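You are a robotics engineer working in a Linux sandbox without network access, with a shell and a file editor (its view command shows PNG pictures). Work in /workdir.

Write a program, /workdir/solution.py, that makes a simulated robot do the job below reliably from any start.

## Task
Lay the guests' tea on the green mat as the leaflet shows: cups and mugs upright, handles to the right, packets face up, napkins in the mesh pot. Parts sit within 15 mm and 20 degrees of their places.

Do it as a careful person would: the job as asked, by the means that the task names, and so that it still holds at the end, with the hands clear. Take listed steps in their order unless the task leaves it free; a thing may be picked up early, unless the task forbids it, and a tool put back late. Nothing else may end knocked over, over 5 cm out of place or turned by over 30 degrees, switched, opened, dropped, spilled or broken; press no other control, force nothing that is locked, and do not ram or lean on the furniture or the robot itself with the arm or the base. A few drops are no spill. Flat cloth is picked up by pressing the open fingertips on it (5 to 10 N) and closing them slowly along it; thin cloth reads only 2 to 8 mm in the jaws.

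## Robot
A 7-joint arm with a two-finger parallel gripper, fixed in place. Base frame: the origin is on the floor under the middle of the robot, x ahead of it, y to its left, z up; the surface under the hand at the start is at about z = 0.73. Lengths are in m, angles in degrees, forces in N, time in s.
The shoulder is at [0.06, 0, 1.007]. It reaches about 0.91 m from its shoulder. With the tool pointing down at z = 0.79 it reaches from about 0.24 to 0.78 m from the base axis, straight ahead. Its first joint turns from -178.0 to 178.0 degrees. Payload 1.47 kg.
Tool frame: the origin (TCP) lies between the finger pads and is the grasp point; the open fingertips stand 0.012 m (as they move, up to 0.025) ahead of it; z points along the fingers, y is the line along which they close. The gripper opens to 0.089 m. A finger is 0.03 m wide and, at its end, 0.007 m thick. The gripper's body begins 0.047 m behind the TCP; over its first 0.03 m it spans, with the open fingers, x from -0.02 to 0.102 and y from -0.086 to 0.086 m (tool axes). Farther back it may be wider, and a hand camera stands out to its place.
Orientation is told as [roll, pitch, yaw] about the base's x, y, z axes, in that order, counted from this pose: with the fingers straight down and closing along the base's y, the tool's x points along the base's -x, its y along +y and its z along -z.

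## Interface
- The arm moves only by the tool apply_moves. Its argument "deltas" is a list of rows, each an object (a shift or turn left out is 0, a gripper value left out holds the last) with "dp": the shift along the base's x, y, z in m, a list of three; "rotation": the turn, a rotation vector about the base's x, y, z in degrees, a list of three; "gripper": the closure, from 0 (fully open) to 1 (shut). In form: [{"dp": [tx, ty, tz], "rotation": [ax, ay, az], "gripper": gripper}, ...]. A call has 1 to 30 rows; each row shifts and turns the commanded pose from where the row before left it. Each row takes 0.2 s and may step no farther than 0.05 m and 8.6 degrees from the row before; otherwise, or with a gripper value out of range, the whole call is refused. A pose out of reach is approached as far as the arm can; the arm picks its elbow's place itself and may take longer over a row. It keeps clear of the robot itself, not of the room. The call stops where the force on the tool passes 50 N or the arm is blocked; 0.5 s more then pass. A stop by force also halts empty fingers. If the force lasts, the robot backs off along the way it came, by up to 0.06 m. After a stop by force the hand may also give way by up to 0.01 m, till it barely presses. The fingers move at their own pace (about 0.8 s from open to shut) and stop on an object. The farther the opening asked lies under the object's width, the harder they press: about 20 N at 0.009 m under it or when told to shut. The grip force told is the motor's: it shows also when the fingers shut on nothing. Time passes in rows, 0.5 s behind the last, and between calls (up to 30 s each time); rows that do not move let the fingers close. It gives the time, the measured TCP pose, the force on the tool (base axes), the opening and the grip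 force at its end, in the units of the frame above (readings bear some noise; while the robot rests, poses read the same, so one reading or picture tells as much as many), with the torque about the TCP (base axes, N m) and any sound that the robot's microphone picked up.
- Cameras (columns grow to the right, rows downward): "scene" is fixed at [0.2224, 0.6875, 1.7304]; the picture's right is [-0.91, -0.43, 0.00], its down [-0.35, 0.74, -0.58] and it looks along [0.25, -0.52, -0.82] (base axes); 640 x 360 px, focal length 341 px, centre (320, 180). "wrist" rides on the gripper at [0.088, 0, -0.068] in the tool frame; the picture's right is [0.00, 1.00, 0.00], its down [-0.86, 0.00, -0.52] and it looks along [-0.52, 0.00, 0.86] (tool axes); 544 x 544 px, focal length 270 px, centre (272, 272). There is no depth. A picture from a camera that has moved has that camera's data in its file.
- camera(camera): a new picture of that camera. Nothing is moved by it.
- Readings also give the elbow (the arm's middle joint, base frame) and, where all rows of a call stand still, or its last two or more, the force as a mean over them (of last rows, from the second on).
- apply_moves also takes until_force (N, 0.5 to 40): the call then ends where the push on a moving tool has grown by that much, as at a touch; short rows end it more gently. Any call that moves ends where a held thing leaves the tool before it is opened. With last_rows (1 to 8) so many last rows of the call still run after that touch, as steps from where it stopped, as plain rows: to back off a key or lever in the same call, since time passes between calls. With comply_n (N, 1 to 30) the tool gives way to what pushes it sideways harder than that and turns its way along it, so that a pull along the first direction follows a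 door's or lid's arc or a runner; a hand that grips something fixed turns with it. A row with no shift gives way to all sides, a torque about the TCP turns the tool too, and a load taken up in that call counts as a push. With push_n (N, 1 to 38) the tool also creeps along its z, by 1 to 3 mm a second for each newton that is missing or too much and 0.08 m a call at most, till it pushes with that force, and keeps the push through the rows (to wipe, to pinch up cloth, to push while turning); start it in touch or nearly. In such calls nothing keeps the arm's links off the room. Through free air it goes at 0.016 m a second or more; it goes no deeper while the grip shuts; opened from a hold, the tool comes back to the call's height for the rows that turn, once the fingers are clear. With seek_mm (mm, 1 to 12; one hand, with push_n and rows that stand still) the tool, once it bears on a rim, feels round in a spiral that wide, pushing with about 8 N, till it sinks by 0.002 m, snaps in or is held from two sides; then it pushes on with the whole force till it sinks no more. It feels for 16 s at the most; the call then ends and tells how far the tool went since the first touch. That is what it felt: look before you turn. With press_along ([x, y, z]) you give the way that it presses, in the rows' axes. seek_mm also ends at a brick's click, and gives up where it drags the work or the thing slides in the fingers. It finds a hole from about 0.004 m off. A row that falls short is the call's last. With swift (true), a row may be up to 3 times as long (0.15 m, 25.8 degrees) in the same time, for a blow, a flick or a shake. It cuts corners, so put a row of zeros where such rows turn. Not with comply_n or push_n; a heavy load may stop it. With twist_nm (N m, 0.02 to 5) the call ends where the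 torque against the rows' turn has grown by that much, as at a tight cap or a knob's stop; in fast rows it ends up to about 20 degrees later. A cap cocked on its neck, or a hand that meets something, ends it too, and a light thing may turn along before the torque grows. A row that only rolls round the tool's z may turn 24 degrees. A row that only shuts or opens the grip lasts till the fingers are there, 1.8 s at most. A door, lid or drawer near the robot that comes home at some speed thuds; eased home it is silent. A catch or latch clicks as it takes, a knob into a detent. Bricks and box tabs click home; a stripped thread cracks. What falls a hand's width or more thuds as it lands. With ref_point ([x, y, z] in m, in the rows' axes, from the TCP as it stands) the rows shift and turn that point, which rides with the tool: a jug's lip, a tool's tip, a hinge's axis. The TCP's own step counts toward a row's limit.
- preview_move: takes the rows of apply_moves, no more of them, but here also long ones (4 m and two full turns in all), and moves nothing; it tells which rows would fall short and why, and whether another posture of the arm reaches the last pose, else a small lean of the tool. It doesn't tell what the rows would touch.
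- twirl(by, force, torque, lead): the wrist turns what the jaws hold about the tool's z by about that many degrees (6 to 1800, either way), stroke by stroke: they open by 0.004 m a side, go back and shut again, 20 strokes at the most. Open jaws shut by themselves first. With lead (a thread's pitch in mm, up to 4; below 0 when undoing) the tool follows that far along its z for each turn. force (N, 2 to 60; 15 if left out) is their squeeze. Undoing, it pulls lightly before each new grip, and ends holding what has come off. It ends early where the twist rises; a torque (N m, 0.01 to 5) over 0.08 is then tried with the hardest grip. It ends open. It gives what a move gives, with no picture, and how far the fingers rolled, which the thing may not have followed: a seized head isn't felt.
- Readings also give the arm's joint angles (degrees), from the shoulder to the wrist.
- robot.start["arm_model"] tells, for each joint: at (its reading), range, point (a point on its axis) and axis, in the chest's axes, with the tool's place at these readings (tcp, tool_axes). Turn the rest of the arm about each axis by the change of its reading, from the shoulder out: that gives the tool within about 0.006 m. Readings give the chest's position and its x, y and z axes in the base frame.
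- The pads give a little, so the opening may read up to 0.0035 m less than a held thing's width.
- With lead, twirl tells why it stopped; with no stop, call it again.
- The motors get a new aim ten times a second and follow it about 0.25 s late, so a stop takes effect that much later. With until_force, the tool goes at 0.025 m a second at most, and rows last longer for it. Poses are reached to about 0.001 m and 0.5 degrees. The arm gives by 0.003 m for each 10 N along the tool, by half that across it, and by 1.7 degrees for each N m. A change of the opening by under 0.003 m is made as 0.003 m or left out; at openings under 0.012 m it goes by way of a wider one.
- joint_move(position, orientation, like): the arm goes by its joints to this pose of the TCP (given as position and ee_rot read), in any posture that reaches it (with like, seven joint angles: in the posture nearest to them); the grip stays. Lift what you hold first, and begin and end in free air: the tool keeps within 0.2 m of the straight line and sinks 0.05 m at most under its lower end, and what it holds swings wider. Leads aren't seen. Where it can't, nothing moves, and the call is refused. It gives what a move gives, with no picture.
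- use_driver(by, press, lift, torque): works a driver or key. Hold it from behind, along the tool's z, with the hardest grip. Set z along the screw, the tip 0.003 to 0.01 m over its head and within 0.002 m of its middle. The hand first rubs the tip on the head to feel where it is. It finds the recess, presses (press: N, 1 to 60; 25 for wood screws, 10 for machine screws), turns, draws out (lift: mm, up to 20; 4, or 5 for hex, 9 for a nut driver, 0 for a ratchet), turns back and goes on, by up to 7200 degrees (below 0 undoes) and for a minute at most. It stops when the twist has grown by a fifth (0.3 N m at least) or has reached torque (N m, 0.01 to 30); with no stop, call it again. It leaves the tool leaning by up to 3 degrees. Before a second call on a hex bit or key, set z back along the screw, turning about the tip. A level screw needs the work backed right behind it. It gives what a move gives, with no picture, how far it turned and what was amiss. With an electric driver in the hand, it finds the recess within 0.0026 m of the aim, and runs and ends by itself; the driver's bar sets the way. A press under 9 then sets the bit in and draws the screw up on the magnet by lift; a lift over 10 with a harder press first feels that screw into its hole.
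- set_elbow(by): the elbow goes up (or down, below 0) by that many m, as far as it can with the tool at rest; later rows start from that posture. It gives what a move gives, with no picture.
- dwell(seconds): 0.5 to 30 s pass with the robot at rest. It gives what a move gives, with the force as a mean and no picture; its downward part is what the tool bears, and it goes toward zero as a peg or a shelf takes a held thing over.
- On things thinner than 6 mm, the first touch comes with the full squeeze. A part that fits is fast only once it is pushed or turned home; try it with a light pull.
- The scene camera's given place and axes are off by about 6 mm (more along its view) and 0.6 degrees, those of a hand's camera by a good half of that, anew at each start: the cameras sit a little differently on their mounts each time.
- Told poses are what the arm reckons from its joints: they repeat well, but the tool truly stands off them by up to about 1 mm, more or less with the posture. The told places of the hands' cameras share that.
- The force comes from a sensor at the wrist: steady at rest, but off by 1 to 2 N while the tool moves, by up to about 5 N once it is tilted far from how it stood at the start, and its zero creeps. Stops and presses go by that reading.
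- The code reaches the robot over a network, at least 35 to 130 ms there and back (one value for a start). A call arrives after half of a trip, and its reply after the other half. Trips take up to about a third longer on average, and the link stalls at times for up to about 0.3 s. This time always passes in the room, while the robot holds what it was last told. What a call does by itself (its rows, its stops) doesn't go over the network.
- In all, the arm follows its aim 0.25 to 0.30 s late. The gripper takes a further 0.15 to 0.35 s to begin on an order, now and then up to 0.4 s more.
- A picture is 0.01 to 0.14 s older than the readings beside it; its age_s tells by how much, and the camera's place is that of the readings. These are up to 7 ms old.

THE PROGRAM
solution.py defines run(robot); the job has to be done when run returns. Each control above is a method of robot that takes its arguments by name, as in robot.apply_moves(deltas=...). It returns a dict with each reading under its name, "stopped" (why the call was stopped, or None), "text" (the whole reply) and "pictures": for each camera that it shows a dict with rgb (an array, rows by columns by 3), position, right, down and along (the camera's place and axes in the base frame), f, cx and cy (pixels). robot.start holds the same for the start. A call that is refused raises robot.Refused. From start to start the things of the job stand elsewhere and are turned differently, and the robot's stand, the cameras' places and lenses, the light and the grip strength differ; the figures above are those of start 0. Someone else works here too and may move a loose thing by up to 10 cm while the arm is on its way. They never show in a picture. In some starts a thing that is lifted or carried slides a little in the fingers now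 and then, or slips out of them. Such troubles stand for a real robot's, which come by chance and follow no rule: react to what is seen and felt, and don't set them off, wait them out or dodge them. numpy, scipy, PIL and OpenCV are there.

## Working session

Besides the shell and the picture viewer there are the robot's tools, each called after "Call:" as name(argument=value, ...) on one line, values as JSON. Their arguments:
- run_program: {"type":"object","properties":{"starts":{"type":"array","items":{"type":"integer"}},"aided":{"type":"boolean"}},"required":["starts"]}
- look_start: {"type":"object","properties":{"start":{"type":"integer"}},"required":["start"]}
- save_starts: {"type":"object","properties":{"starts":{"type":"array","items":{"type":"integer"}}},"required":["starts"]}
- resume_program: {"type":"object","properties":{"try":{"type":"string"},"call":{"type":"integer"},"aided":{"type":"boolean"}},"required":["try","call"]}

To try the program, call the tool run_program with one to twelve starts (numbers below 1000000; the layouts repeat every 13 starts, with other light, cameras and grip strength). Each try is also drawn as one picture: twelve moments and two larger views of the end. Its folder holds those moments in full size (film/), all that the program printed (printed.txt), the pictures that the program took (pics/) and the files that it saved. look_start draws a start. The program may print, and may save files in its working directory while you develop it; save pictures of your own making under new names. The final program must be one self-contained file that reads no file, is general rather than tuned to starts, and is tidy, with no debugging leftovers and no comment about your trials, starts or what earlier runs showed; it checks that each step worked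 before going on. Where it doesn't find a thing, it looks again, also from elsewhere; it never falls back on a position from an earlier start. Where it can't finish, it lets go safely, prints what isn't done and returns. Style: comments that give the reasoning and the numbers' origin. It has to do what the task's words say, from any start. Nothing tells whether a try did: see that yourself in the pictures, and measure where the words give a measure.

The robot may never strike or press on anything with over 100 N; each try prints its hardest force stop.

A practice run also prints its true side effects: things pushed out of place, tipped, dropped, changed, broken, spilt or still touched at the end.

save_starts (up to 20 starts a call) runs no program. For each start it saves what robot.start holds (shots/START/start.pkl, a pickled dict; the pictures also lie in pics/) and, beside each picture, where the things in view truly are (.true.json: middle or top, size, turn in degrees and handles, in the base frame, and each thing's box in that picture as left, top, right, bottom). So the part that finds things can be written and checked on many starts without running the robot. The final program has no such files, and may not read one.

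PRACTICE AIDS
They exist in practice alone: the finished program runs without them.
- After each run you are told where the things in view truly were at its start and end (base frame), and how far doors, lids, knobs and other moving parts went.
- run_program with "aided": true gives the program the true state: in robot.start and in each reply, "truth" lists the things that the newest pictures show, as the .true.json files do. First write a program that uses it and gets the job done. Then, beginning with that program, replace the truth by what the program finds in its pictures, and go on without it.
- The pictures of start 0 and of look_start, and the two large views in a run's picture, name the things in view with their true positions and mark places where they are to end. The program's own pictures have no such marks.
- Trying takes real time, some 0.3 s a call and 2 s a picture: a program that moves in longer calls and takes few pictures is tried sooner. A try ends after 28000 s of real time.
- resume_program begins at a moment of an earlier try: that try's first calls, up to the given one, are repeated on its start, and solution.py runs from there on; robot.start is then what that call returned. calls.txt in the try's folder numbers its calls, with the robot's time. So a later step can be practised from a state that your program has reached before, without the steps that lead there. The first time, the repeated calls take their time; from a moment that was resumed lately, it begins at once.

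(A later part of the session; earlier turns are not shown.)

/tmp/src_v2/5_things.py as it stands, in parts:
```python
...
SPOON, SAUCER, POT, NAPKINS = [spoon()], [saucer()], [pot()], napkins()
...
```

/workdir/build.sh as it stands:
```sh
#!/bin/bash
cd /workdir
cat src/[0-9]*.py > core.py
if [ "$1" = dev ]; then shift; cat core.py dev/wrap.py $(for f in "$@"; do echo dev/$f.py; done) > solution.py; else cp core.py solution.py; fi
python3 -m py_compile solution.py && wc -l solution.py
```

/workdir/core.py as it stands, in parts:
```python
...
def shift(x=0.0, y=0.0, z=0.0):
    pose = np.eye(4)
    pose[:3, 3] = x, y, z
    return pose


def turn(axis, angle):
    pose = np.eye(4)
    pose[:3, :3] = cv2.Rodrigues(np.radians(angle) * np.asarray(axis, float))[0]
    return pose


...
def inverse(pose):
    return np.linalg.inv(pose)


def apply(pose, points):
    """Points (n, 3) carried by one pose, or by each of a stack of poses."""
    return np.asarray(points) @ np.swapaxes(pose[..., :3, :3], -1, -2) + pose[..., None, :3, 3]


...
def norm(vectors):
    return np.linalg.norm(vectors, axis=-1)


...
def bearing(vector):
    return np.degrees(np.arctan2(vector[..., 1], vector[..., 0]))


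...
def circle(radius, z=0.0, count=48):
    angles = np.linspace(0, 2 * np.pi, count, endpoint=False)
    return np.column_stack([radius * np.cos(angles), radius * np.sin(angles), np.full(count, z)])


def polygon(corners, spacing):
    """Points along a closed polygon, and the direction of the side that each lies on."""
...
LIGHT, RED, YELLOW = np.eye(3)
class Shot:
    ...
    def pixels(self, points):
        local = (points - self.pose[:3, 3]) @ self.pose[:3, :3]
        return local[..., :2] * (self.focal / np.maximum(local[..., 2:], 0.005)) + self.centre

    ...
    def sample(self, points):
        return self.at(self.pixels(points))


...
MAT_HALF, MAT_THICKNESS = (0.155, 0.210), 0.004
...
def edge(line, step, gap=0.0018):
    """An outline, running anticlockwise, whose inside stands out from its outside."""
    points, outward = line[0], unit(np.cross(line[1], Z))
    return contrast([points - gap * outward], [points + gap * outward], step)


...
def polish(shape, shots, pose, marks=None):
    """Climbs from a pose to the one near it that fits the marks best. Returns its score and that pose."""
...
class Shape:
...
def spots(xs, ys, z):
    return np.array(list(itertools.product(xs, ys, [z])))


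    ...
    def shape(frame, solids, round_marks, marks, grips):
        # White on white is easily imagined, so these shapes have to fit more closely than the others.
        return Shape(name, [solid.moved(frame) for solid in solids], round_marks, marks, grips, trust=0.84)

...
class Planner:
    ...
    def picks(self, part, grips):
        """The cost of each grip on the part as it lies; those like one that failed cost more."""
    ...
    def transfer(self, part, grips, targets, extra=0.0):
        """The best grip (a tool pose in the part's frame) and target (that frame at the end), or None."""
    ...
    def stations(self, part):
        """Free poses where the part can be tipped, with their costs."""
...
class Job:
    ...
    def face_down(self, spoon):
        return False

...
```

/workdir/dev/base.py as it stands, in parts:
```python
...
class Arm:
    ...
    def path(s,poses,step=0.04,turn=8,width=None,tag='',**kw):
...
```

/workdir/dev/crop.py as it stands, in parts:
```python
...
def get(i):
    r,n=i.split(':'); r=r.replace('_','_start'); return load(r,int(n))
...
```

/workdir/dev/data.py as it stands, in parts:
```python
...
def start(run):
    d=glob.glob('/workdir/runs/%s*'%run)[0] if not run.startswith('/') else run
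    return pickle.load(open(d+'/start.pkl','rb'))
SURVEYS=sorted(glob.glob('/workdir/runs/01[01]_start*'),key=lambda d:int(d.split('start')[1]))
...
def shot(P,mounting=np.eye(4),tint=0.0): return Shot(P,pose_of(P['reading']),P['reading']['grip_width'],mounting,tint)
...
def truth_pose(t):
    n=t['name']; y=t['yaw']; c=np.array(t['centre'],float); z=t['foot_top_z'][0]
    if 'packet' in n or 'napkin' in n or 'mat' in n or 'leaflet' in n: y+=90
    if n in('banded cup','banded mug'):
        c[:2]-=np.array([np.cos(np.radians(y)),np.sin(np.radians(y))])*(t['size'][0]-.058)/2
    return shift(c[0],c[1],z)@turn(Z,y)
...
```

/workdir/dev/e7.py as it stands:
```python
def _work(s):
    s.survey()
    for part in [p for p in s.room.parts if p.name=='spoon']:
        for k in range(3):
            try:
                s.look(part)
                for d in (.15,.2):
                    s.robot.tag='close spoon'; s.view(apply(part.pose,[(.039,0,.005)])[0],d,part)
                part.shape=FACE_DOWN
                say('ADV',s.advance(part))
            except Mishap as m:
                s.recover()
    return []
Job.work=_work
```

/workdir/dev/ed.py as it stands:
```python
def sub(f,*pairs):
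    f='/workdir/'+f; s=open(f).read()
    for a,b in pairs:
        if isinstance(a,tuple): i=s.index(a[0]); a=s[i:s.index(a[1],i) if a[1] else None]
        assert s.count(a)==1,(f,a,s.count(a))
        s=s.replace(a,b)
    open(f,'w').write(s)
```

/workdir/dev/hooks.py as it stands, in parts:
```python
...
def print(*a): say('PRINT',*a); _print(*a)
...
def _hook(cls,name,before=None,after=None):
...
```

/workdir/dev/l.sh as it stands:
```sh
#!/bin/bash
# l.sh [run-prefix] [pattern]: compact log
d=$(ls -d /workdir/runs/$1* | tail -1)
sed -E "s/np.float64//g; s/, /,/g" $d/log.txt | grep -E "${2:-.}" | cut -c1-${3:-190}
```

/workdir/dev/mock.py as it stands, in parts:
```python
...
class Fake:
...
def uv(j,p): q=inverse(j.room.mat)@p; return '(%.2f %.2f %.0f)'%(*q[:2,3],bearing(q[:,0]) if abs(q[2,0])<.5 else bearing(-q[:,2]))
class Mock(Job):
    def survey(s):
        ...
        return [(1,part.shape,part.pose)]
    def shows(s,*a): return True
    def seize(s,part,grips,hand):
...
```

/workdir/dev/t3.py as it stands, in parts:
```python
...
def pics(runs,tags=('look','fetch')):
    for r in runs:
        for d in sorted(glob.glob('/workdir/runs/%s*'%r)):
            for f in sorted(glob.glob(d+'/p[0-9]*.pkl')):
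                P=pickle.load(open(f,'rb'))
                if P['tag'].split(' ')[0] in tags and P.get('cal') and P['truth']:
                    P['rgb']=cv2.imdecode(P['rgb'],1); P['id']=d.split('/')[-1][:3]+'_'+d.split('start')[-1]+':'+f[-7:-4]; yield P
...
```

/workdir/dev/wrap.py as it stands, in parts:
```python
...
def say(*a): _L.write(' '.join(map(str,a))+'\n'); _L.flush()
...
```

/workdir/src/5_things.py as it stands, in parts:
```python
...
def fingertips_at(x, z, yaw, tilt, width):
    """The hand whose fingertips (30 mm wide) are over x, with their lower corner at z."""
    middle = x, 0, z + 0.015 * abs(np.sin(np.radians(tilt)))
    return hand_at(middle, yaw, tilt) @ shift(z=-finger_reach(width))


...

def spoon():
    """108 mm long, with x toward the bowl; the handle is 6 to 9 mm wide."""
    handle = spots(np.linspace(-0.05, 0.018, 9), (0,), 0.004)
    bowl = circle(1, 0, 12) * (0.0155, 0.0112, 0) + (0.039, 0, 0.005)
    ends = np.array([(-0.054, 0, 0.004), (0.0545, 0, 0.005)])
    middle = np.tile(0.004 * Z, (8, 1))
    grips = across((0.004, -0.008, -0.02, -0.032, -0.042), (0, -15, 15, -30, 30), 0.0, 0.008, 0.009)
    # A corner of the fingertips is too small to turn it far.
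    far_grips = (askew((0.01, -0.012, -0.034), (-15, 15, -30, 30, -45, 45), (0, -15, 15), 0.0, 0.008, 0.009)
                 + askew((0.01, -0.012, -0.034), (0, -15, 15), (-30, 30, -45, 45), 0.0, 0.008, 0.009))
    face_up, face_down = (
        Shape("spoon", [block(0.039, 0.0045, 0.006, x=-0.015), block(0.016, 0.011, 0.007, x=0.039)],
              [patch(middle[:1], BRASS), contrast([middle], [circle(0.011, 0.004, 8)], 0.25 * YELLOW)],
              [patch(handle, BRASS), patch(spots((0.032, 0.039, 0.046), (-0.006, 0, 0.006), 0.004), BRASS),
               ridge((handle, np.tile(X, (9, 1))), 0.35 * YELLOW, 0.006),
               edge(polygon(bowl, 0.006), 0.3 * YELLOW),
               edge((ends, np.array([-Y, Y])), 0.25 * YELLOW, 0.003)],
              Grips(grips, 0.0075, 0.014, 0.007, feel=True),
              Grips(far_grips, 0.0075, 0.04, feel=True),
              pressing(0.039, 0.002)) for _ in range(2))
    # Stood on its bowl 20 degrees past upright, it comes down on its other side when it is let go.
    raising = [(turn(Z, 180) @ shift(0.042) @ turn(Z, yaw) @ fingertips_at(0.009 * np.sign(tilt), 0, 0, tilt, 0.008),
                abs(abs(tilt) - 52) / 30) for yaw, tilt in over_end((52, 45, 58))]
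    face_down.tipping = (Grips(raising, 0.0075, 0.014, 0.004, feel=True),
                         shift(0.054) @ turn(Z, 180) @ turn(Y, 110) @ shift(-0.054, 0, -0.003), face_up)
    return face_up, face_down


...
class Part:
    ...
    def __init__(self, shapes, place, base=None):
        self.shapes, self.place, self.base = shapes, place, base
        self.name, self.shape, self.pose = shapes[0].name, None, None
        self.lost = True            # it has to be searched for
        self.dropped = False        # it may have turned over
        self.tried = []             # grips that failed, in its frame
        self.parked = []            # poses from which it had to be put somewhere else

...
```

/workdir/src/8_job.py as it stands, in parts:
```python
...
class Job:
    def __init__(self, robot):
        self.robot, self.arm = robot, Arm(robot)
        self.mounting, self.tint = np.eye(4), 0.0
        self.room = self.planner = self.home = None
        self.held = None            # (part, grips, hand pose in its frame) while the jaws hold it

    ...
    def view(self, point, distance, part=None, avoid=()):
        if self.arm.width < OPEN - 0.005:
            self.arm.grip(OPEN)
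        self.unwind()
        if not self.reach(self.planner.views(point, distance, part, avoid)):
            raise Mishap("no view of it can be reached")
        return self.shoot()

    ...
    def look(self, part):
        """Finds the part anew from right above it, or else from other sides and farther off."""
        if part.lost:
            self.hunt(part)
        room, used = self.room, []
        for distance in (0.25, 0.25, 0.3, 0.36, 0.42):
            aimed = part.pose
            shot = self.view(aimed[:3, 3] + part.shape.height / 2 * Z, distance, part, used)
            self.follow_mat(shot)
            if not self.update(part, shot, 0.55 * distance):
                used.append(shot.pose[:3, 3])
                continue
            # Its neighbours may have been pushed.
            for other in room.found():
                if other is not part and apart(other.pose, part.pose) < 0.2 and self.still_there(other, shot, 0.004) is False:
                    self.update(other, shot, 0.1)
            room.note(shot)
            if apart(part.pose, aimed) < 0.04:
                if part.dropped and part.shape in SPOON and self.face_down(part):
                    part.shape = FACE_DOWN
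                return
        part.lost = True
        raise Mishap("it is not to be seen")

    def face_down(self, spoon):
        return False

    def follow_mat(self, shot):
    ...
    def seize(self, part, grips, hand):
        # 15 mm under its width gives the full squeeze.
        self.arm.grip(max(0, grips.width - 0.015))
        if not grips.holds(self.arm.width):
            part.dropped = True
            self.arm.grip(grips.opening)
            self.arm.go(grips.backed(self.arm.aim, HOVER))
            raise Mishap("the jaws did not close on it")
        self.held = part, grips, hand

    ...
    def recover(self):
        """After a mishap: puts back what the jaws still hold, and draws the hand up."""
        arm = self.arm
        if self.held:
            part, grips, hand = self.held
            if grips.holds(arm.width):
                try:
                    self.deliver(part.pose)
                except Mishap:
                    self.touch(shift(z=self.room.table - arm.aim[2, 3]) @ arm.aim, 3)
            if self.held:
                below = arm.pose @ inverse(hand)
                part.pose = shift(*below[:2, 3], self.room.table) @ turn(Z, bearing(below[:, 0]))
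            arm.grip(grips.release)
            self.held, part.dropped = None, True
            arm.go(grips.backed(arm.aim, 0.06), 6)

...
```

```bash
cd /workdir; ./build.sh; cat > dev/t13.py <<'E'
import sys; sys.path.insert(0,'/workdir/dev')
from mock import *
np.set_printoptions(precision=3,suppress=True,linewidth=200)
for d in SURVEYS:
  if str(int(d[-2:])%13) in sys.argv[1:]:
    j=Mock(Fake(start(d))); j.d=d; j.rng=None; j.survey()
    for p in j.room.parts:
        if p.name!='spoon': continue
        p.shape=FACE_DOWN
        g,q,_=p.shape.tipping
        st,c=j.planner.stations(p)
        print(d[-2:],uv(j,p.pose),'stations',len(st),c[:3],'picks',j.planner.picks(p,g))
        print('  tip',j.planner.transfer(p,g,st@q,c) is not None if len(st) else None)
print([(np.degrees(np.arccos(-(q@h)[2,2])).round(),(q@h)[:3,3],(q@h)[:3,0]) for h in g.hands])
E
python3 dev/t13.py 0 3 4
```

```text
1949 solution.py
13 (-0.01 0.19 133) stations 0 [] picks [  inf 0.351   inf 0.572   inf 1.15 ]
  tip None
13 (0.19 0.51 7) stations 0 [] picks [  inf 1.459   inf 0.792   inf   inf]
  tip None
16 (0.07 0.13 -125) stations 0 [] picks [inf inf inf inf inf inf]
  tip None
16 (0.24 0.36 -116) stations 0 [] picks [inf inf inf inf inf inf]
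  tip None
17 (0.05 0.10 -159) stations 0 [] picks [inf inf inf inf inf inf]
  tip None
17 (-0.03 0.17 178) stations 0 [] picks [  inf 0.962   inf 0.652   inf   inf]
  tip None
[(np.float64(58.0), array([-0.005,  0.   ,  0.092]), array([ 0.53 , -0.   ,  0.848])), (np.float64(58.0), array([-0.005, -0.   ,  0.092]), array([-0.53 ,  0.   , -0.848])), (np.float64(65.0), array([-0.005,  0.   ,  0.09 ]), array([ 0.423, -0.   ,  0.906])), (np.float64(65.0), array([-0.005, -0.   ,  0.09 ]), array([-0.423,  0.   , -0.906])), (np.float64(52.0), array([-0.004,  0.   ,  0.094]), array([ 0.616, -0.   ,  0.788])), (np.float64(52.0), array([-0.004, -0.   ,  0.094]), array([-0.616,  0.   , -0.788]))]
```

```bash
cd /workdir; python3 - <<'E'
import sys; sys.path.insert(0,'dev')
from ed import sub
sub('src/5_things.py',(("""    raising = [(turn(Z, 180)""","""    face_down.tipping"""),"""    raising = [(fingertips_at(-0.033, 0, 0, tilt, 0.008), abs(tilt - 52) / 30) for tilt in (52, 45, 58)]
"""))
E
./build.sh; python3 dev/t13.py 0 3 4
```

```text
1948 solution.py
13 (-0.01 0.19 133) stations 30 [0.655 0.718 0.794] picks [0.351 0.572 1.15 ]
  tip True
13 (0.19 0.51 7) stations 30 [1.461 1.47  1.485] picks [1.459 0.792   inf]
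  tip True
16 (0.07 0.13 -125) stations 30 [1.026 1.045 1.055] picks [inf inf inf]
  tip False
16 (0.24 0.36 -116) stations 30 [1.484 1.505 1.509] picks [inf inf inf]
  tip False
17 (0.05 0.10 -159) stations 30 [1.041 1.098 1.099] picks [inf inf inf]
  tip False
17 (-0.03 0.17 178) stations 30 [1.293 1.294 1.329] picks [0.962 0.652   inf]
  tip True
[(np.float64(58.0), array([-0.005,  0.   ,  0.092]), array([-0.53 , -0.   , -0.848])), (np.float64(65.0), array([-0.005,  0.   ,  0.09 ]), array([-0.423, -0.   , -0.906])), (np.float64(52.0), array([-0.004,  0.   ,  0.094]), array([-0.616, -0.   , -0.788]))]
```

```bash
cd /workdir; sed -i 's/for k in range(3)/for k in range(4)/' dev/e7.py; ./build.sh dev hooks e7
```

```text
2040 solution.py
```

Call:
run_program(starts=[13,17], aided=true)

```text
start 13: the program ran to its end; ended at 570 s after 271 calls; force stops 0; side effects: none; picture: runs/019_start13/film.png
truly, at the start (base frame, m): banded saucer middle [0.387, -0.179, 0.74], turned -131.0 degrees; banded cup middle [0.37, 0.491, 0.762], turned -168.0 degrees; banded mug middle [0.476, 0.503, 0.77], turned -168.0 degrees; brass spoon middle [0.465, 0.272, 0.737], turned 135.0 degrees; banded saucer middle [0.386, -0.351, 0.74], turned -64.0 degrees; banded cup middle [0.38, 0.399, 0.762], turned -177.0 degrees; banded mug middle [0.487, 0.411, 0.77], turned -177.0 degrees; brass spoon middle [0.66, 0.597, 0.733], turned 6.0 degrees; orange snack packet middle [0.544, -0.282, 0.741], turned -96.0 degrees; purple snack packet middle [0.594, -0.363, 0.741], turned 91.0 degrees; blue snack packet middle [0.558, -0.186, 0.741], turned -82.0 degrees; small mesh pot middle [0.747, 0.397, 0.774], turned 27.0 degrees; napkin bundle middle [0.753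, -0.231, 0.739], turned 0.0 degrees; green tea mat middle [0.477, 0.085, 0.732], turned -90.0 degrees
truly, at the end (base frame, m): banded saucer middle [0.387, -0.179, 0.74], turned -131.0 degrees; banded cup middle [0.37, 0.491, 0.762], turned -168.0 degrees; banded mug middle [0.476, 0.503, 0.77], turned -168.0 degrees; brass spoon middle [0.462, 0.222, 0.737], turned 150.0 degrees; banded saucer middle [0.386, -0.351, 0.74], turned -64.0 degrees; banded cup middle [0.38, 0.399, 0.762], turned -177.0 degrees; banded mug middle [0.487, 0.411, 0.77], turned -177.0 degrees; brass spoon middle [0.532, 0.053, 0.737], turned 120.0 degrees; orange snack packet middle [0.544, -0.282, 0.741], turned -96.0 degrees; purple snack packet middle [0.594, -0.363, 0.741], turned 91.0 degrees; blue snack packet middle [0.558, -0.186, 0.741], turned -82.0 degrees; small mesh pot middle [0.747, 0.397, 0.774], turned 27.0 degrees; green tea mat middle [0.477, 0.085, 0.732], turned -90.0 degrees; tea setting leaflet middle [0.77, 0.083, 0.863], turned -95.0 degrees; cup tray middle [0.433, 0.452, 0.738], turned -84.0 degrees
truly, parts that move: yellow mailer right inner wall turns from 90 (shut) to 0 (open) degrees: 0 at the start, 0 to 0 on the way, 0 at the end

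start 17: the program ran to its end; ended at 608 s after 305 calls; force stops 0; side effects: none; picture: runs/019_start17/film.png
truly, at the start (base frame, m): banded saucer middle [0.34, -0.147, 0.74], turned 180.0 degrees; banded cup middle [0.317, 0.515, 0.762], turned -172.0 degrees; banded mug middle [0.424, 0.518, 0.77], turned -172.0 degrees; brass spoon middle [0.475, 0.236, 0.737], turned -160.0 degrees; banded saucer middle [0.346, -0.291, 0.74], turned -128.0 degrees; banded cup middle [0.32, 0.423, 0.762], turned 179.0 degrees; banded mug middle [0.427, 0.426, 0.77], turned 179.0 degrees; brass spoon middle [0.397, 0.307, 0.737], turned 178.0 degrees; orange snack packet middle [0.507, -0.209, 0.741], turned -92.0 degrees; purple snack packet middle [0.522, -0.315, 0.741], turned -90.0 degrees; blue snack packet middle [0.504, -0.123, 0.741], turned -89.0 degrees; small mesh pot middle [0.766, 0.422, 0.774], turned 92.0 degrees; napkin bundle middle [0.722, -0.177, 0.739], turned 27.0 degrees; green tea mat middle [0.427, 0.135, 0.732], turned -90.0 degrees; tea setting leaflet middle [0.719, 0.125, 0.863], turned -93.0 degrees
truly, at the end (base frame, m): banded saucer middle [0.34, -0.147, 0.74], turned 180.0 degrees; banded cup middle [0.317, 0.515, 0.762], turned -172.0 degrees; banded mug middle [0.424, 0.518, 0.77], turned -172.0 degrees; brass spoon middle [0.485, 0.076, 0.736], turned 121.0 degrees; banded saucer middle [0.346, -0.291, 0.74], turned -128.0 degrees; banded cup middle [0.32, 0.423, 0.762], turned 179.0 degrees; banded mug middle [0.427, 0.426, 0.77], turned 179.0 degrees; brass spoon middle [0.363, 0.25, 0.737], turned 180.0 degrees; orange snack packet middle [0.507, -0.209, 0.741], turned -92.0 degrees; purple snack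 packet middle [0.522, -0.315, 0.741], turned -90.0 degrees; blue snack packet middle [0.504, -0.123, 0.741], turned -89.0 degrees; small mesh pot middle [0.766, 0.422, 0.774], turned 92.0 degrees; napkin bundle middle [0.722, -0.177, 0.739], turned 27.0 degrees; green tea mat middle [0.427, 0.135, 0.732], turned -90.0 degrees; cup tray middle [0.376, 0.471, 0.738], turned -88.0 degrees; tea setting leaflet middle [0.719, 0.125, 0.863], turned -93.0 degrees
```

```bash
cd /workdir; for s in 13 17; do echo == $s; dev/l.sh 019_start$s 'LOOK|FETCH|DELIVER|PRINT|DRAW|ADV|Error|close' 130 | tr '\n' ';' | sed 's/;  #[0-9]* pic / p/g; s/ close spoon//g' | tr ';' '\n'; done
```

```text
== 13
LOOK spoon 0 (-0.012 0.187 0.000 136) ERR [-1.3 -0. ] dyaw 1 tilt 0 foot 0.734 p10 p11
FETCH spoon [-0.053  0.     0.027] yaw 0 lean 52
DELIVER (-0.050 0.158 0.052 150)
ADV True
LOOK spoon 0 (-0.012 0.135 0.000 154) ERR [-0.1 -0.1] dyaw -0 tilt 178 foot 0.731 p14 p15
FETCH spoon [-0.053  0.     0.027] yaw 0 lean 52
DELIVER (-0.050 0.158 0.052 150)
ADV True
LOOK spoon 0 (-0.014 0.139 0.000 150) ERR [1.  0.2] dyaw -1 tilt 0 foot 0.734 p18 p19
FETCH spoon [-0.053  0.     0.027] yaw 0 lean 52
DELIVER (-0.050 0.158 0.052 150)
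ADV True
LOOK spoon 0 (-0.011 0.136 0.000 151) ERR [ 0.5 -1. ] dyaw 1 tilt 178 foot 0.731 p22 p23
FETCH spoon [-0.053  0.     0.027] yaw 0 lean 52
DELIVER (-0.050 0.158 0.052 150)
ADV True
LOOK spoon 0 (0.185 0.511 -0.004 7) ERR [ 0.4 -0.4] dyaw 1 tilt 0 foot 0.730 p26 p27
FETCH spoon [-0.053  0.     0.027] yaw 0 lean 52
DELIVER (0.036 0.028 0.052 120)
ADV True
LOOK spoon 0 (0.059 -0.010 0.000 125) ERR [-0.9 -0.2] dyaw -0 tilt 178 foot 0.731 p30 p31
FETCH spoon [-0.053  0.     0.027] yaw 0 lean 52
DELIVER (0.036 0.028 0.052 120)
ADV True
LOOK spoon 0 (0.055 -0.008 0.000 119) ERR [-0.2 -0.8] dyaw 1 tilt 0 foot 0.734 p34 p35
FETCH spoon [-0.053  0.     0.027] yaw 0 lean 52
DELIVER (0.036 0.028 0.052 120)
ADV True
LOOK spoon 0 (0.058 -0.013 0.000 118) ERR [0.4 0.5] dyaw 1 tilt 178 foot 0.731 p38 p39
FETCH spoon [-0.053  0.     0.027] yaw 0 lean 52
DELIVER (0.036 0.004 0.052 120)
ADV True
== 17
LOOK spoon 0 (0.047 0.101 0.000 -160) ERR [-1.4 -0.5] dyaw 0 tilt 0 foot 0.734 p10 p11
FETCH spoon [ 0.004 -0.     0.025] yaw 180 lean 0
DELIVER (0.055 -0.053 0.000 120)
ADV True
LOOK spoon 0 (0.056 -0.054 0.000 119) ERR [0.1 1. ] dyaw -0 tilt 0 foot 0.734 p14 p15
FETCH spoon [-0.053  0.     0.027] yaw 0 lean 52
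DELIVER (0.036 -0.020 0.052 120)
ADV True
LOOK spoon 0 (0.057 -0.058 0.000 118) ERR [-0.5 -0.5] dyaw 0 tilt 178 foot 0.731 p18 p19
FETCH spoon [-0.053  0.     0.027] yaw 0 lean 52
DELIVER (0.036 -0.020 0.052 120)
ADV True
LOOK spoon 0 (0.056 -0.054 0.000 123) ERR [-0.   0.4] dyaw -1 tilt 0 foot 0.734 p22 p23
FETCH spoon [-0.053  0.     0.027] yaw 0 lean 52
DELIVER (0.036 -0.020 0.052 120)
ADV True
LOOK spoon 0 (-0.031 0.172 0.000 178) ERR [-1.5  0.1] dyaw 0 tilt 0 foot 0.734 p26 p27
FETCH spoon [-0.053  0.     0.027] yaw 0 lean 52
DELIVER (-0.050 0.134 0.052 150)
ADV True
LOOK spoon 0 (-0.008 0.111 0.000 151) ERR [0.2 0.4] dyaw -0 tilt 178 foot 0.731 p30 p31
FETCH spoon [-0.053  0.     0.027] yaw 0 lean 52
DELIVER (-0.079 0.139 0.052 180)
ADV True
LOOK spoon 0 (-0.040 0.139 0.000 179) ERR [-1.4  0. ] dyaw -0 tilt 0 foot 0.734 p34 p35
FETCH spoon [-0.053  0.     0.027] yaw 0 lean 52
DELIVER (-0.050 0.134 0.052 150)
ADV True
LOOK spoon 0 (-0.009 0.111 0.000 151) ERR [0.6 0.6] dyaw -0 tilt 178 foot 0.731 p38 p39
FETCH spoon [-0.053  0.     0.027] yaw 0 lean 52
DELIVER (-0.103 0.115 0.052 180)
ADV True
```

```bash
cd /workdir; python3 dev/crop.py spoon 0.062 019_13:10 019_13:18 019_13:26 019_13:34 019_17:10 019_13:14 019_13:22 019_13:30 019_13:38 019_17:18 019_17:14 019_17:22 018_16:10 018_16:24 018_16:28 019_17:30 019_17:38 019_17:31 019_17:19 019_13:15
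```

```text
(no output)
```

View /workdir/view/s.png

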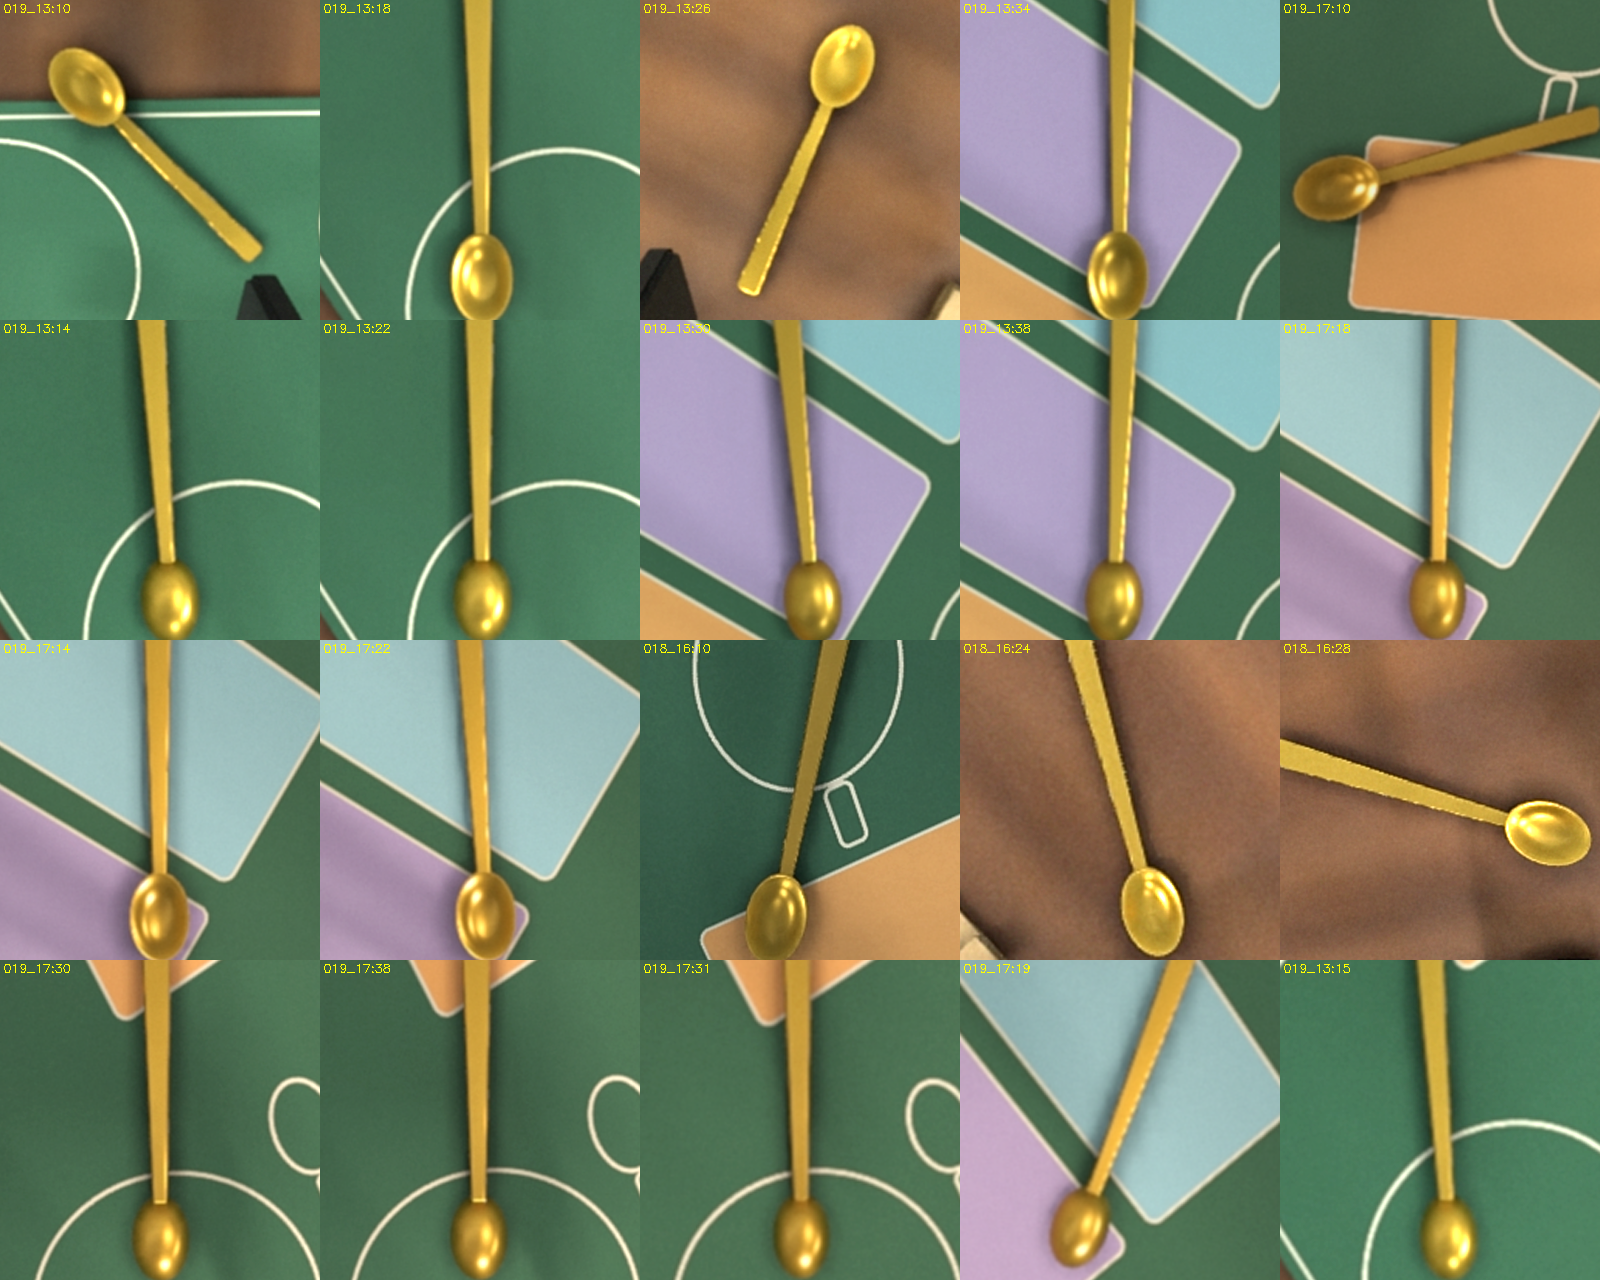

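```bash
cd /workdir; ./build.sh; cat > dev/t10.py <<'E'
# spoon rim feature
import sys; sys.path.insert(0,'/workdir/dev')
from t3 import *
np.set_printoptions(precision=2,suppress=True,linewidth=200)
R=[]
for P in pics(sys.argv[1:],('look','close')):
    if 'spoon' not in P['tag']: continue
    mat,mo,ti=P['cal']; s=shot(P,mo,ti); T=[t for t in P['truth'] if t['name']=='brass spoon']
    if not T: continue
    t=min(T,key=lambda t:norm(s.pixels(np.array([t['centre']]))[0]-(272,200))); tp=truth_pose(t)
    if 20<t['tilt']<160: continue
    tp[2,3]=t['centre'][2]-.003
    sc,p=max((polish(SPOON[0],[s],shift(*tp[:3,3])@turn(Z,t['yaw']+k)) for k in (0,180)),key=lambda x:x[0])
    if sc<.62: continue
    prof=np.array([s.sample(apply(p,circle(1,0,24)*(0.0155-d,0.0112-d,0)+(0.039,0,0.005))[None])[0,:,0] for d in np.arange(-2,9)*.0005])
    br=np.array([s.sample(apply(p,circle(1,0,24)*(0.0155-d,0.0112-d,0)+(0.039,0,0.005))[None])[0,:,2] for d in np.arange(-2,9)*.0005])
    h=np.nanmedian(s.sample(apply(p,spots(np.linspace(-.05,.015,9),(0,),.004))[None])[0,:,0])
    ok=br>.5
    rim=np.where(ok[:6],prof[:6],-9).max(axis=0)
    D=norm(s.pose[:3,3]-p[:3,3])
    R.append((t['tilt']>90,P['id'],D,[np.nanmedian(np.max(prof[2:6],axis=0)-prof[8]),np.nanmedian(rim-prof[8]),np.nanmedian(rim)-h,np.nanmedian(prof[4])-h,np.nanmedian(prof[4]-prof[8]),np.nanmedian(prof[5]-prof[9]),np.nanpercentile(prof[4]-prof[8],75)]))
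for lo,hi in((0,.18),(.18,.235),(.235,.5)):
  for up in (0,1):
    r=[x for x in R if x[0]==up and lo<x[2]<hi]; A=np.array([x[3] for x in r]); print(lo,up,len(r))
    if len(r): print(np.nanpercentile(A,(0,5,50) if not up else (50,100),axis=0),[(x[1]) for x in sorted(r,key=lambda x:x[3][0])[:3]])
E
python3 dev/t10.py 019 018 017 016
```

```text
1948 solution.py
0 0 26
[[ 0.1   0.1  -0.22 -0.26  0.05  0.03  0.08]
 [ 0.11  0.12 -0.18 -0.2   0.08  0.05  0.16]
 [ 0.23  0.22 -0.01 -0.06  0.17  0.16  0.22]] ['018_13:015', '018_17:034', '018_17:029']
0 1 7
[[-0.05 -0.14 -0.67 -0.48 -0.08 -0.21  0.09]
 [ 0.4  -0.1  -0.47 -0.15  0.27  0.08  0.39]] ['019_13:022', '019_13:014', '019_17:030']
0.18 0 47
[[-0.38 -7.97 -8.5  -0.81 -0.6  -0.35  0.04]
 [-0.08 -5.38 -5.97 -0.51 -0.21 -0.04  0.07]
 [ 0.17  0.15 -0.07 -0.13  0.11  0.1   0.19]] ['018_13:022', '018_13:017', '018_13:012']
0.18 1 7
[[ 0.05 -0.06 -0.58 -0.47 -0.03 -0.12  0.03]
 [ 0.4  -0.04 -0.47 -0.12  0.27  0.13  0.37]] ['019_13:023', '019_13:015', '019_17:039']
0.235 0 142
[[-0.16 -8.13 -8.48 -0.68 -0.3  -0.23 -0.12]
 [ 0.05  0.05 -0.27 -0.38 -0.07 -0.07  0.08]
 [ 0.18  0.18 -0.04 -0.1   0.12  0.11  0.21]] ['017_32:071', '016_24:109', '017_32:057']
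0.235 1 9
[[-0.   -0.07 -0.51 -0.44 -0.02 -0.05  0.04]
 [ 0.41 -0.01 -0.43 -0.12  0.25  0.13  0.29]] ['017_32:094', '017_32:093', '019_13:013']
```

```bash
cd /workdir; python3 - <<'E'
import sys; sys.path.insert(0,'dev')
from ed import sub
sub('src/5_things.py',
("""def spoon():
    \"\"\"108 mm long, with x toward the bowl; the handle is 6 to 9 mm wide.\"\"\"
    handle = spots(np.linspace(-0.05, 0.018, 9), (0,), 0.004)
    bowl = circle(1, 0, 12) * (0.0155, 0.0112, 0) + (0.039, 0, 0.005)
""","""def bowl_outline(inset, count):
    return circle(1, 0, count) * (0.0155 - inset, 0.0112 - inset, 0) + (0.039, 0, 0.005)


def rim_light(shot, pose):
    \"\"\"How much lighter the edge of a spoon's bowl is than 3 mm farther in.

    From close by that is over 0.1 for its hollow and under -0.1 for its back.
    \"\"\"
    _, pose = polish(SPOON[0], [shot], pose)
    rings = np.array([bowl_outline(inset, 24) for inset in (-0.001, -0.0005, 0, 0.0005, 0.001, 0.0015, 0.003)])
    light, _, yellow = np.moveaxis(shot.sample(apply(pose, rings)), -1, 0)
    steps = np.where(yellow > 0.5, light, -np.inf)[:-1].max(axis=0) - light[-1]
    return np.median(steps[np.isfinite(steps)]) if np.isfinite(steps).sum() > 8 else 0.0


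def spoon():
    \"\"\"108 mm long, with x toward the bowl; the handle is 6 to 9 mm wide. Face up, and face down.\"\"\"
    handle = spots(np.linspace(-0.05, 0.018, 9), (0,), 0.004)
"""),
("edge(polygon(bowl, 0.006), 0.3 * YELLOW)","edge(polygon(bowl_outline(0, 12), 0.006), 0.3 * YELLOW)"),
("        self.dropped = False        # it may have turned over\n",""))
sub('src/8_job.py',
("""                if part.dropped and part.shape in SPOON and self.face_down(part):
""","""                if part.shape in SPOON and self.face_down(part, shot):
"""),
("""    def face_down(self, spoon):
        return False
""","""    def face_down(self, spoon, shot):
        \"\"\"Whether the spoon has turned over. A doubt is settled from close by.\"\"\"
        if rim_light(shot, spoon.pose) > 0.08:
            return False
        return rim_light(self.view(bowl_outline_middle(spoon.pose), 0.15, spoon), spoon.pose) < -0.02
""".replace("bowl_outline_middle(spoon.pose)","apply(spoon.pose, bowl_outline(0, 4)).mean(axis=0)")),
("            part.dropped = True\n",""),
("self.held, part.dropped = None, True","self.held = None"))
E
sed -i 's/    def shows(s,\*a): return True/    def shows(s,*a): return True\n    def face_down(s,*a): return False/' dev/mock.py
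cat >> dev/hooks.py <<'E'
_hook(Job,'face_down',None,lambda s,r,p,sh:say('FACE',r,round(float(rim_light(sh,p.pose)),2)))
_hook(Room,'move_mat',None,lambda s,r,m:say('MAT MOVED',np.round(m[:3,3],4),round(bearing(m[:,0]),1)))
_hook(Arm,'change_posture',lambda s,p:say('POSTURE',s.joints.round()))
E
./build.sh; python3 - <<'E'
import sys; sys.path.insert(0,'/workdir/dev')
from crop import *
for i in '019_13:10 019_13:13 019_13:14 019_17:10 018_16:10 019_17:17 019_17:18 017_32:93 018_13:22'.split():
    P=get(i); mat,mo,ti=P['cal']; s=shot(P,mo,ti); T=[t for t in P['truth'] if t['name']=='brass spoon']
    t=min(T,key=lambda t:norm(s.pixels(np.array([t['centre']]))[0]-(272,200))); tp=truth_pose(t); tp[2,3]=.734
    p=max((polish(SPOON[0],[s],tp@turn(Z,k)) for k in (0,180)),key=lambda x:x[0])[1]
    print(i,t['tilt'],round(rim_light(s,p),2))
E
./build.sh dev hooks
```

```text
1964 solution.py
019_13:10 0 0.17
019_13:13 178 -0.05
019_13:14 178 -0.1
019_17:10 0 0.23
018_16:10 0 0.28
019_17:17 178 0.0
019_17:18 178 0.0
017_32:93 178 -0.06
018_13:22 0 -0.38
2045 solution.py
```

```bash
cd /workdir; python3 - <<'E'
import sys; sys.path.insert(0,'/workdir/dev')
from crop import *
np.set_printoptions(precision=2,suppress=True,linewidth=220)
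for i in '019_17:18 019_17:30 019_17:38 019_13:30'.split():
    P=get(i); mat,mo,ti=P['cal']; s=shot(P,mo,ti); T=[t for t in P['truth'] if t['name']=='brass spoon']
    t=min(T,key=lambda t:norm(s.pixels(np.array([t['centre']]))[0]-(272,200))); tp=truth_pose(t); tp[2,3]=.734
    sc,p=max((polish(SPOON[0],[s],tp@turn(Z,k)) for k in (0,180)),key=lambda x:x[0])
    print(i,t['tilt'],sc,rim_light(s,p),p[:3,3]-tp[:3,3])
    rings = np.array([bowl_outline(inset, 24) for inset in (-0.001, -0.0005, 0, 0.0005, 0.001, 0.0015, 0.003)])
    c=s.sample(apply(p,rings))
    if i=='019_17:18': print(c[...,0]); print(c[...,2])
E
```

```text
019_17:18 178 0.9254044146687858 0.0 [-0.  0.  0.]
[[-0.43 -0.41 -0.39 -0.4  -0.37 -0.36 -0.34 -0.26 -1.06 -1.08 -1.17 -1.25 -0.48 -1.2  -0.73 -0.66 -0.64 -0.62 -0.66 -0.63 -0.6  -0.59 -0.54 -0.47]
 [-0.45 -0.42 -0.4  -0.42 -0.39 -0.38 -0.35 -0.28 -1.06 -1.09 -1.18 -1.23 -0.49 -1.1  -0.74 -0.71 -0.68 -0.65 -0.69 -0.65 -0.63 -0.62 -0.56 -0.47]
 [-0.46 -0.44 -0.42 -0.42 -0.41 -0.4  -0.38 -0.35 -1.06 -1.1  -1.18 -1.19 -0.49 -0.97 -0.89 -0.78 -0.73 -0.7  -0.72 -0.68 -0.67 -0.65 -0.59 -0.49]
 [-0.5  -0.48 -0.47 -0.45 -0.46 -0.45 -0.43 -0.47 -1.05 -1.1  -1.18 -1.15 -0.48 -0.87 -1.07 -0.88 -0.82 -0.79 -0.78 -0.74 -0.72 -0.7  -0.65 -0.53]
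 [-0.59 -0.57 -0.54 -0.51 -0.55 -0.56 -0.57 -0.64 -1.04 -1.11 -1.2  -1.11 -0.54 -0.88 -1.21 -0.97 -0.9  -0.89 -0.87 -0.83 -0.82 -0.8  -0.74 -0.64]
 [-0.72 -0.69 -0.66 -0.63 -0.7  -0.71 -0.75 -0.84 -1.04 -1.12 -1.21 -1.13 -0.73 -1.05 -1.26 -1.02 -0.96 -0.98 -0.95 -0.93 -0.91 -0.9  -0.87 -0.8 ]
 [-0.98 -0.94 -0.87 -0.84 -0.94 -0.95 -0.97 -0.94 -0.93 -0.98 -1.09 -1.19 -1.3  -1.3  -1.15 -0.96 -0.94 -0.99 -1.   -1.   -1.05 -1.07 -1.1  -1.05]]
[[-0.26 -0.26 -0.26 -0.26 -0.26 -0.25 -0.25 -0.02  0.19  0.2   0.22  0.45  0.84  0.57  0.06 -0.25 -0.26 -0.27 -0.27 -0.27 -0.27 -0.27 -0.27 -0.27]
 [-0.26 -0.26 -0.26 -0.26 -0.25 -0.25 -0.25 -0.06  0.21  0.23  0.26  0.54  0.84  0.6   0.07 -0.19 -0.23 -0.24 -0.25 -0.25 -0.26 -0.26 -0.27 -0.26]
 [-0.25 -0.25 -0.24 -0.24 -0.24 -0.24 -0.23 -0.08  0.26  0.3   0.34  0.64  0.84  0.6   0.17 -0.07 -0.13 -0.18 -0.2  -0.21 -0.23 -0.23 -0.25 -0.25]
 [-0.22 -0.22 -0.2  -0.19 -0.2  -0.21 -0.19 -0.07  0.34  0.42  0.48  0.71  0.8   0.6   0.34  0.13  0.04 -0.04 -0.09 -0.12 -0.16 -0.17 -0.19 -0.21]
 [-0.13 -0.12 -0.11 -0.11 -0.11 -0.11 -0.09  0.02  0.47  0.57  0.64  0.75  0.77  0.63  0.57  0.37  0.26  0.15  0.09  0.03 -0.03 -0.04 -0.08 -0.12]
 [ 0.03  0.04  0.07  0.07  0.07  0.07  0.1   0.21  0.61  0.72  0.79  0.79  0.82  0.77  0.76  0.59  0.49  0.4   0.32  0.26  0.18  0.17  0.1   0.06]
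 [ 0.69  0.73  0.74  0.74  0.78  0.76  0.81  0.83  0.91  0.88  0.9   0.91  1.07  1.03  0.93  0.83  0.81  0.81  0.76  0.76  0.74  0.71  0.72  0.69]]
019_17:30 178 0.9136358624016736 -0.14688003 [-0.  0.  0.]
019_17:38 178 0.9112276796260883 -0.12697446 [-0.  0.  0.]
019_13:30 178 0.9208489854542445 -0.11908311 [-0.  0.  0.]
```

```bash
cd /workdir; python3 - <<'E'
import sys; sys.path.insert(0,'dev')
from ed import sub
sub('src/5_things.py',
(("""    rings = np.array([bowl_outline(inset, 24)""","""def spoon():"""),"""    rings = np.array([bowl_outline(inset, 24) for inset in np.arange(-2, 14) * 0.0005])
    light, _, yellow = np.moveaxis(shot.sample(apply(pose, rings)), -1, 0)
    # Going inward in steps of 0.5 mm, the edge is where the brass begins.
    profiles = np.take_along_axis(light, (yellow[:10] > 0.55).argmax(axis=0) + np.arange(7)[:, None], axis=0)
    return np.median(np.nan_to_num(profiles[:3].max(axis=0) - profiles[-1]))


"""))
E
./build.sh; cat > dev/t10.py <<'E'
# spoon rim feature
import sys; sys.path.insert(0,'/workdir/dev')
from t3 import *
np.set_printoptions(precision=2,suppress=True,linewidth=200)
R=[]
for P in pics(sys.argv[1:],('look','close')):
    if 'spoon' not in P['tag'] or P['reading']['grip_width']<.08: continue
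    mat,mo,ti=P['cal']; s=shot(P,mo,ti); T=[t for t in P['truth'] if t['name']=='brass spoon']
    if not T: continue
    t=min(T,key=lambda t:norm(s.pixels(np.array([t['centre']]))[0]-(272,200))); tp=truth_pose(t)
    if 20<t['tilt']<160: continue
    tp[2,3]=mat[2,3]-.004*(np.abs((inverse(mat)@tp)[:2,3])>MAT_HALF).any()
    sc,p=max((polish(SPOON[0],[s],shift(*tp[:3,3])@turn(Z,t['yaw']+k)) for k in (0,180)),key=lambda x:x[0])
    if sc<.62: continue
    R.append((t['tilt']>90,P['id'],norm(s.pose[:3,3]-p[:3,3]),round(float(rim_light(s,p)),2)))
for lo,hi in((0,.18),(.18,.235),(.235,.5)):
  for up in (0,1):
    r=sorted([x for x in R if x[0]==up and lo<x[2]<hi],key=lambda x:x[3]*(1-2*up)); print(lo,'down' if up else 'up',len(r),np.median([x[3] for x in r]),[x[1::2] for x in r[:7]])
E
python3 dev/t10.py 019 018 017 016
```

```text
1965 solution.py
0 up 26 0.23 [('018_13:024', 0.03), ('019_13:026', 0.04), ('018_13:020', 0.05), ('018_13:027', 0.07), ('018_13:015', 0.08), ('019_13:010', 0.09), ('018_13:031', 0.09)]
0 down 7 -0.29 [('019_13:030', -0.12), ('019_17:018', -0.12), ('019_13:038', -0.15), ('019_13:022', -0.29), ('019_13:014', -0.32), ('019_17:030', -0.33), ('019_17:038', -0.33)]
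0.18 up 28 0.18 [('019_13:011', -0.05), ('018_13:025', -0.05), ('018_13:016', -0.02), ('018_13:028', 0.0), ('018_16:025', 0.0), ('018_13:011', 0.02), ('018_13:021', 0.03)]
0.18 down 7 -0.24 [('019_17:019', -0.09), ('019_13:039', -0.12), ('019_13:031', -0.14), ('019_17:031', -0.24), ('019_13:015', -0.25), ('019_13:023', -0.26), ('019_17:039', -0.3)]
0.235 up 142 0.19 [('017_32:051', -0.15), ('017_32:066', -0.14), ('018_13:023', -0.13), ('017_38:057', -0.12), ('017_32:055', -0.1), ('017_32:060', -0.1), ('017_32:068', -0.07)]
0.235 down 9 -0.2 [('019_13:037', -0.09), ('019_17:017', -0.1), ('019_13:029', -0.12), ('019_13:021', -0.19), ('019_13:013', -0.2), ('019_17:029', -0.2), ('019_17:037', -0.22)]
```

```bash
cd /workdir; sed -i 's/From close by that is over 0.1 for its hollow and under -0.1 for its back./From close by that is over 0 for its hollow and under -0.1 for its back./' src/5_things.py; sed -i 's/if rim_light(shot, spoon.pose) > 0.08:/if rim_light(shot, spoon.pose) > 0.03:/; s/spoon.pose) < -0.02/spoon.pose) < -0.06/' src/8_job.py; ./build.sh dev hooks; cp -r src /tmp/src_v3
```

```text
2046 solution.py
```

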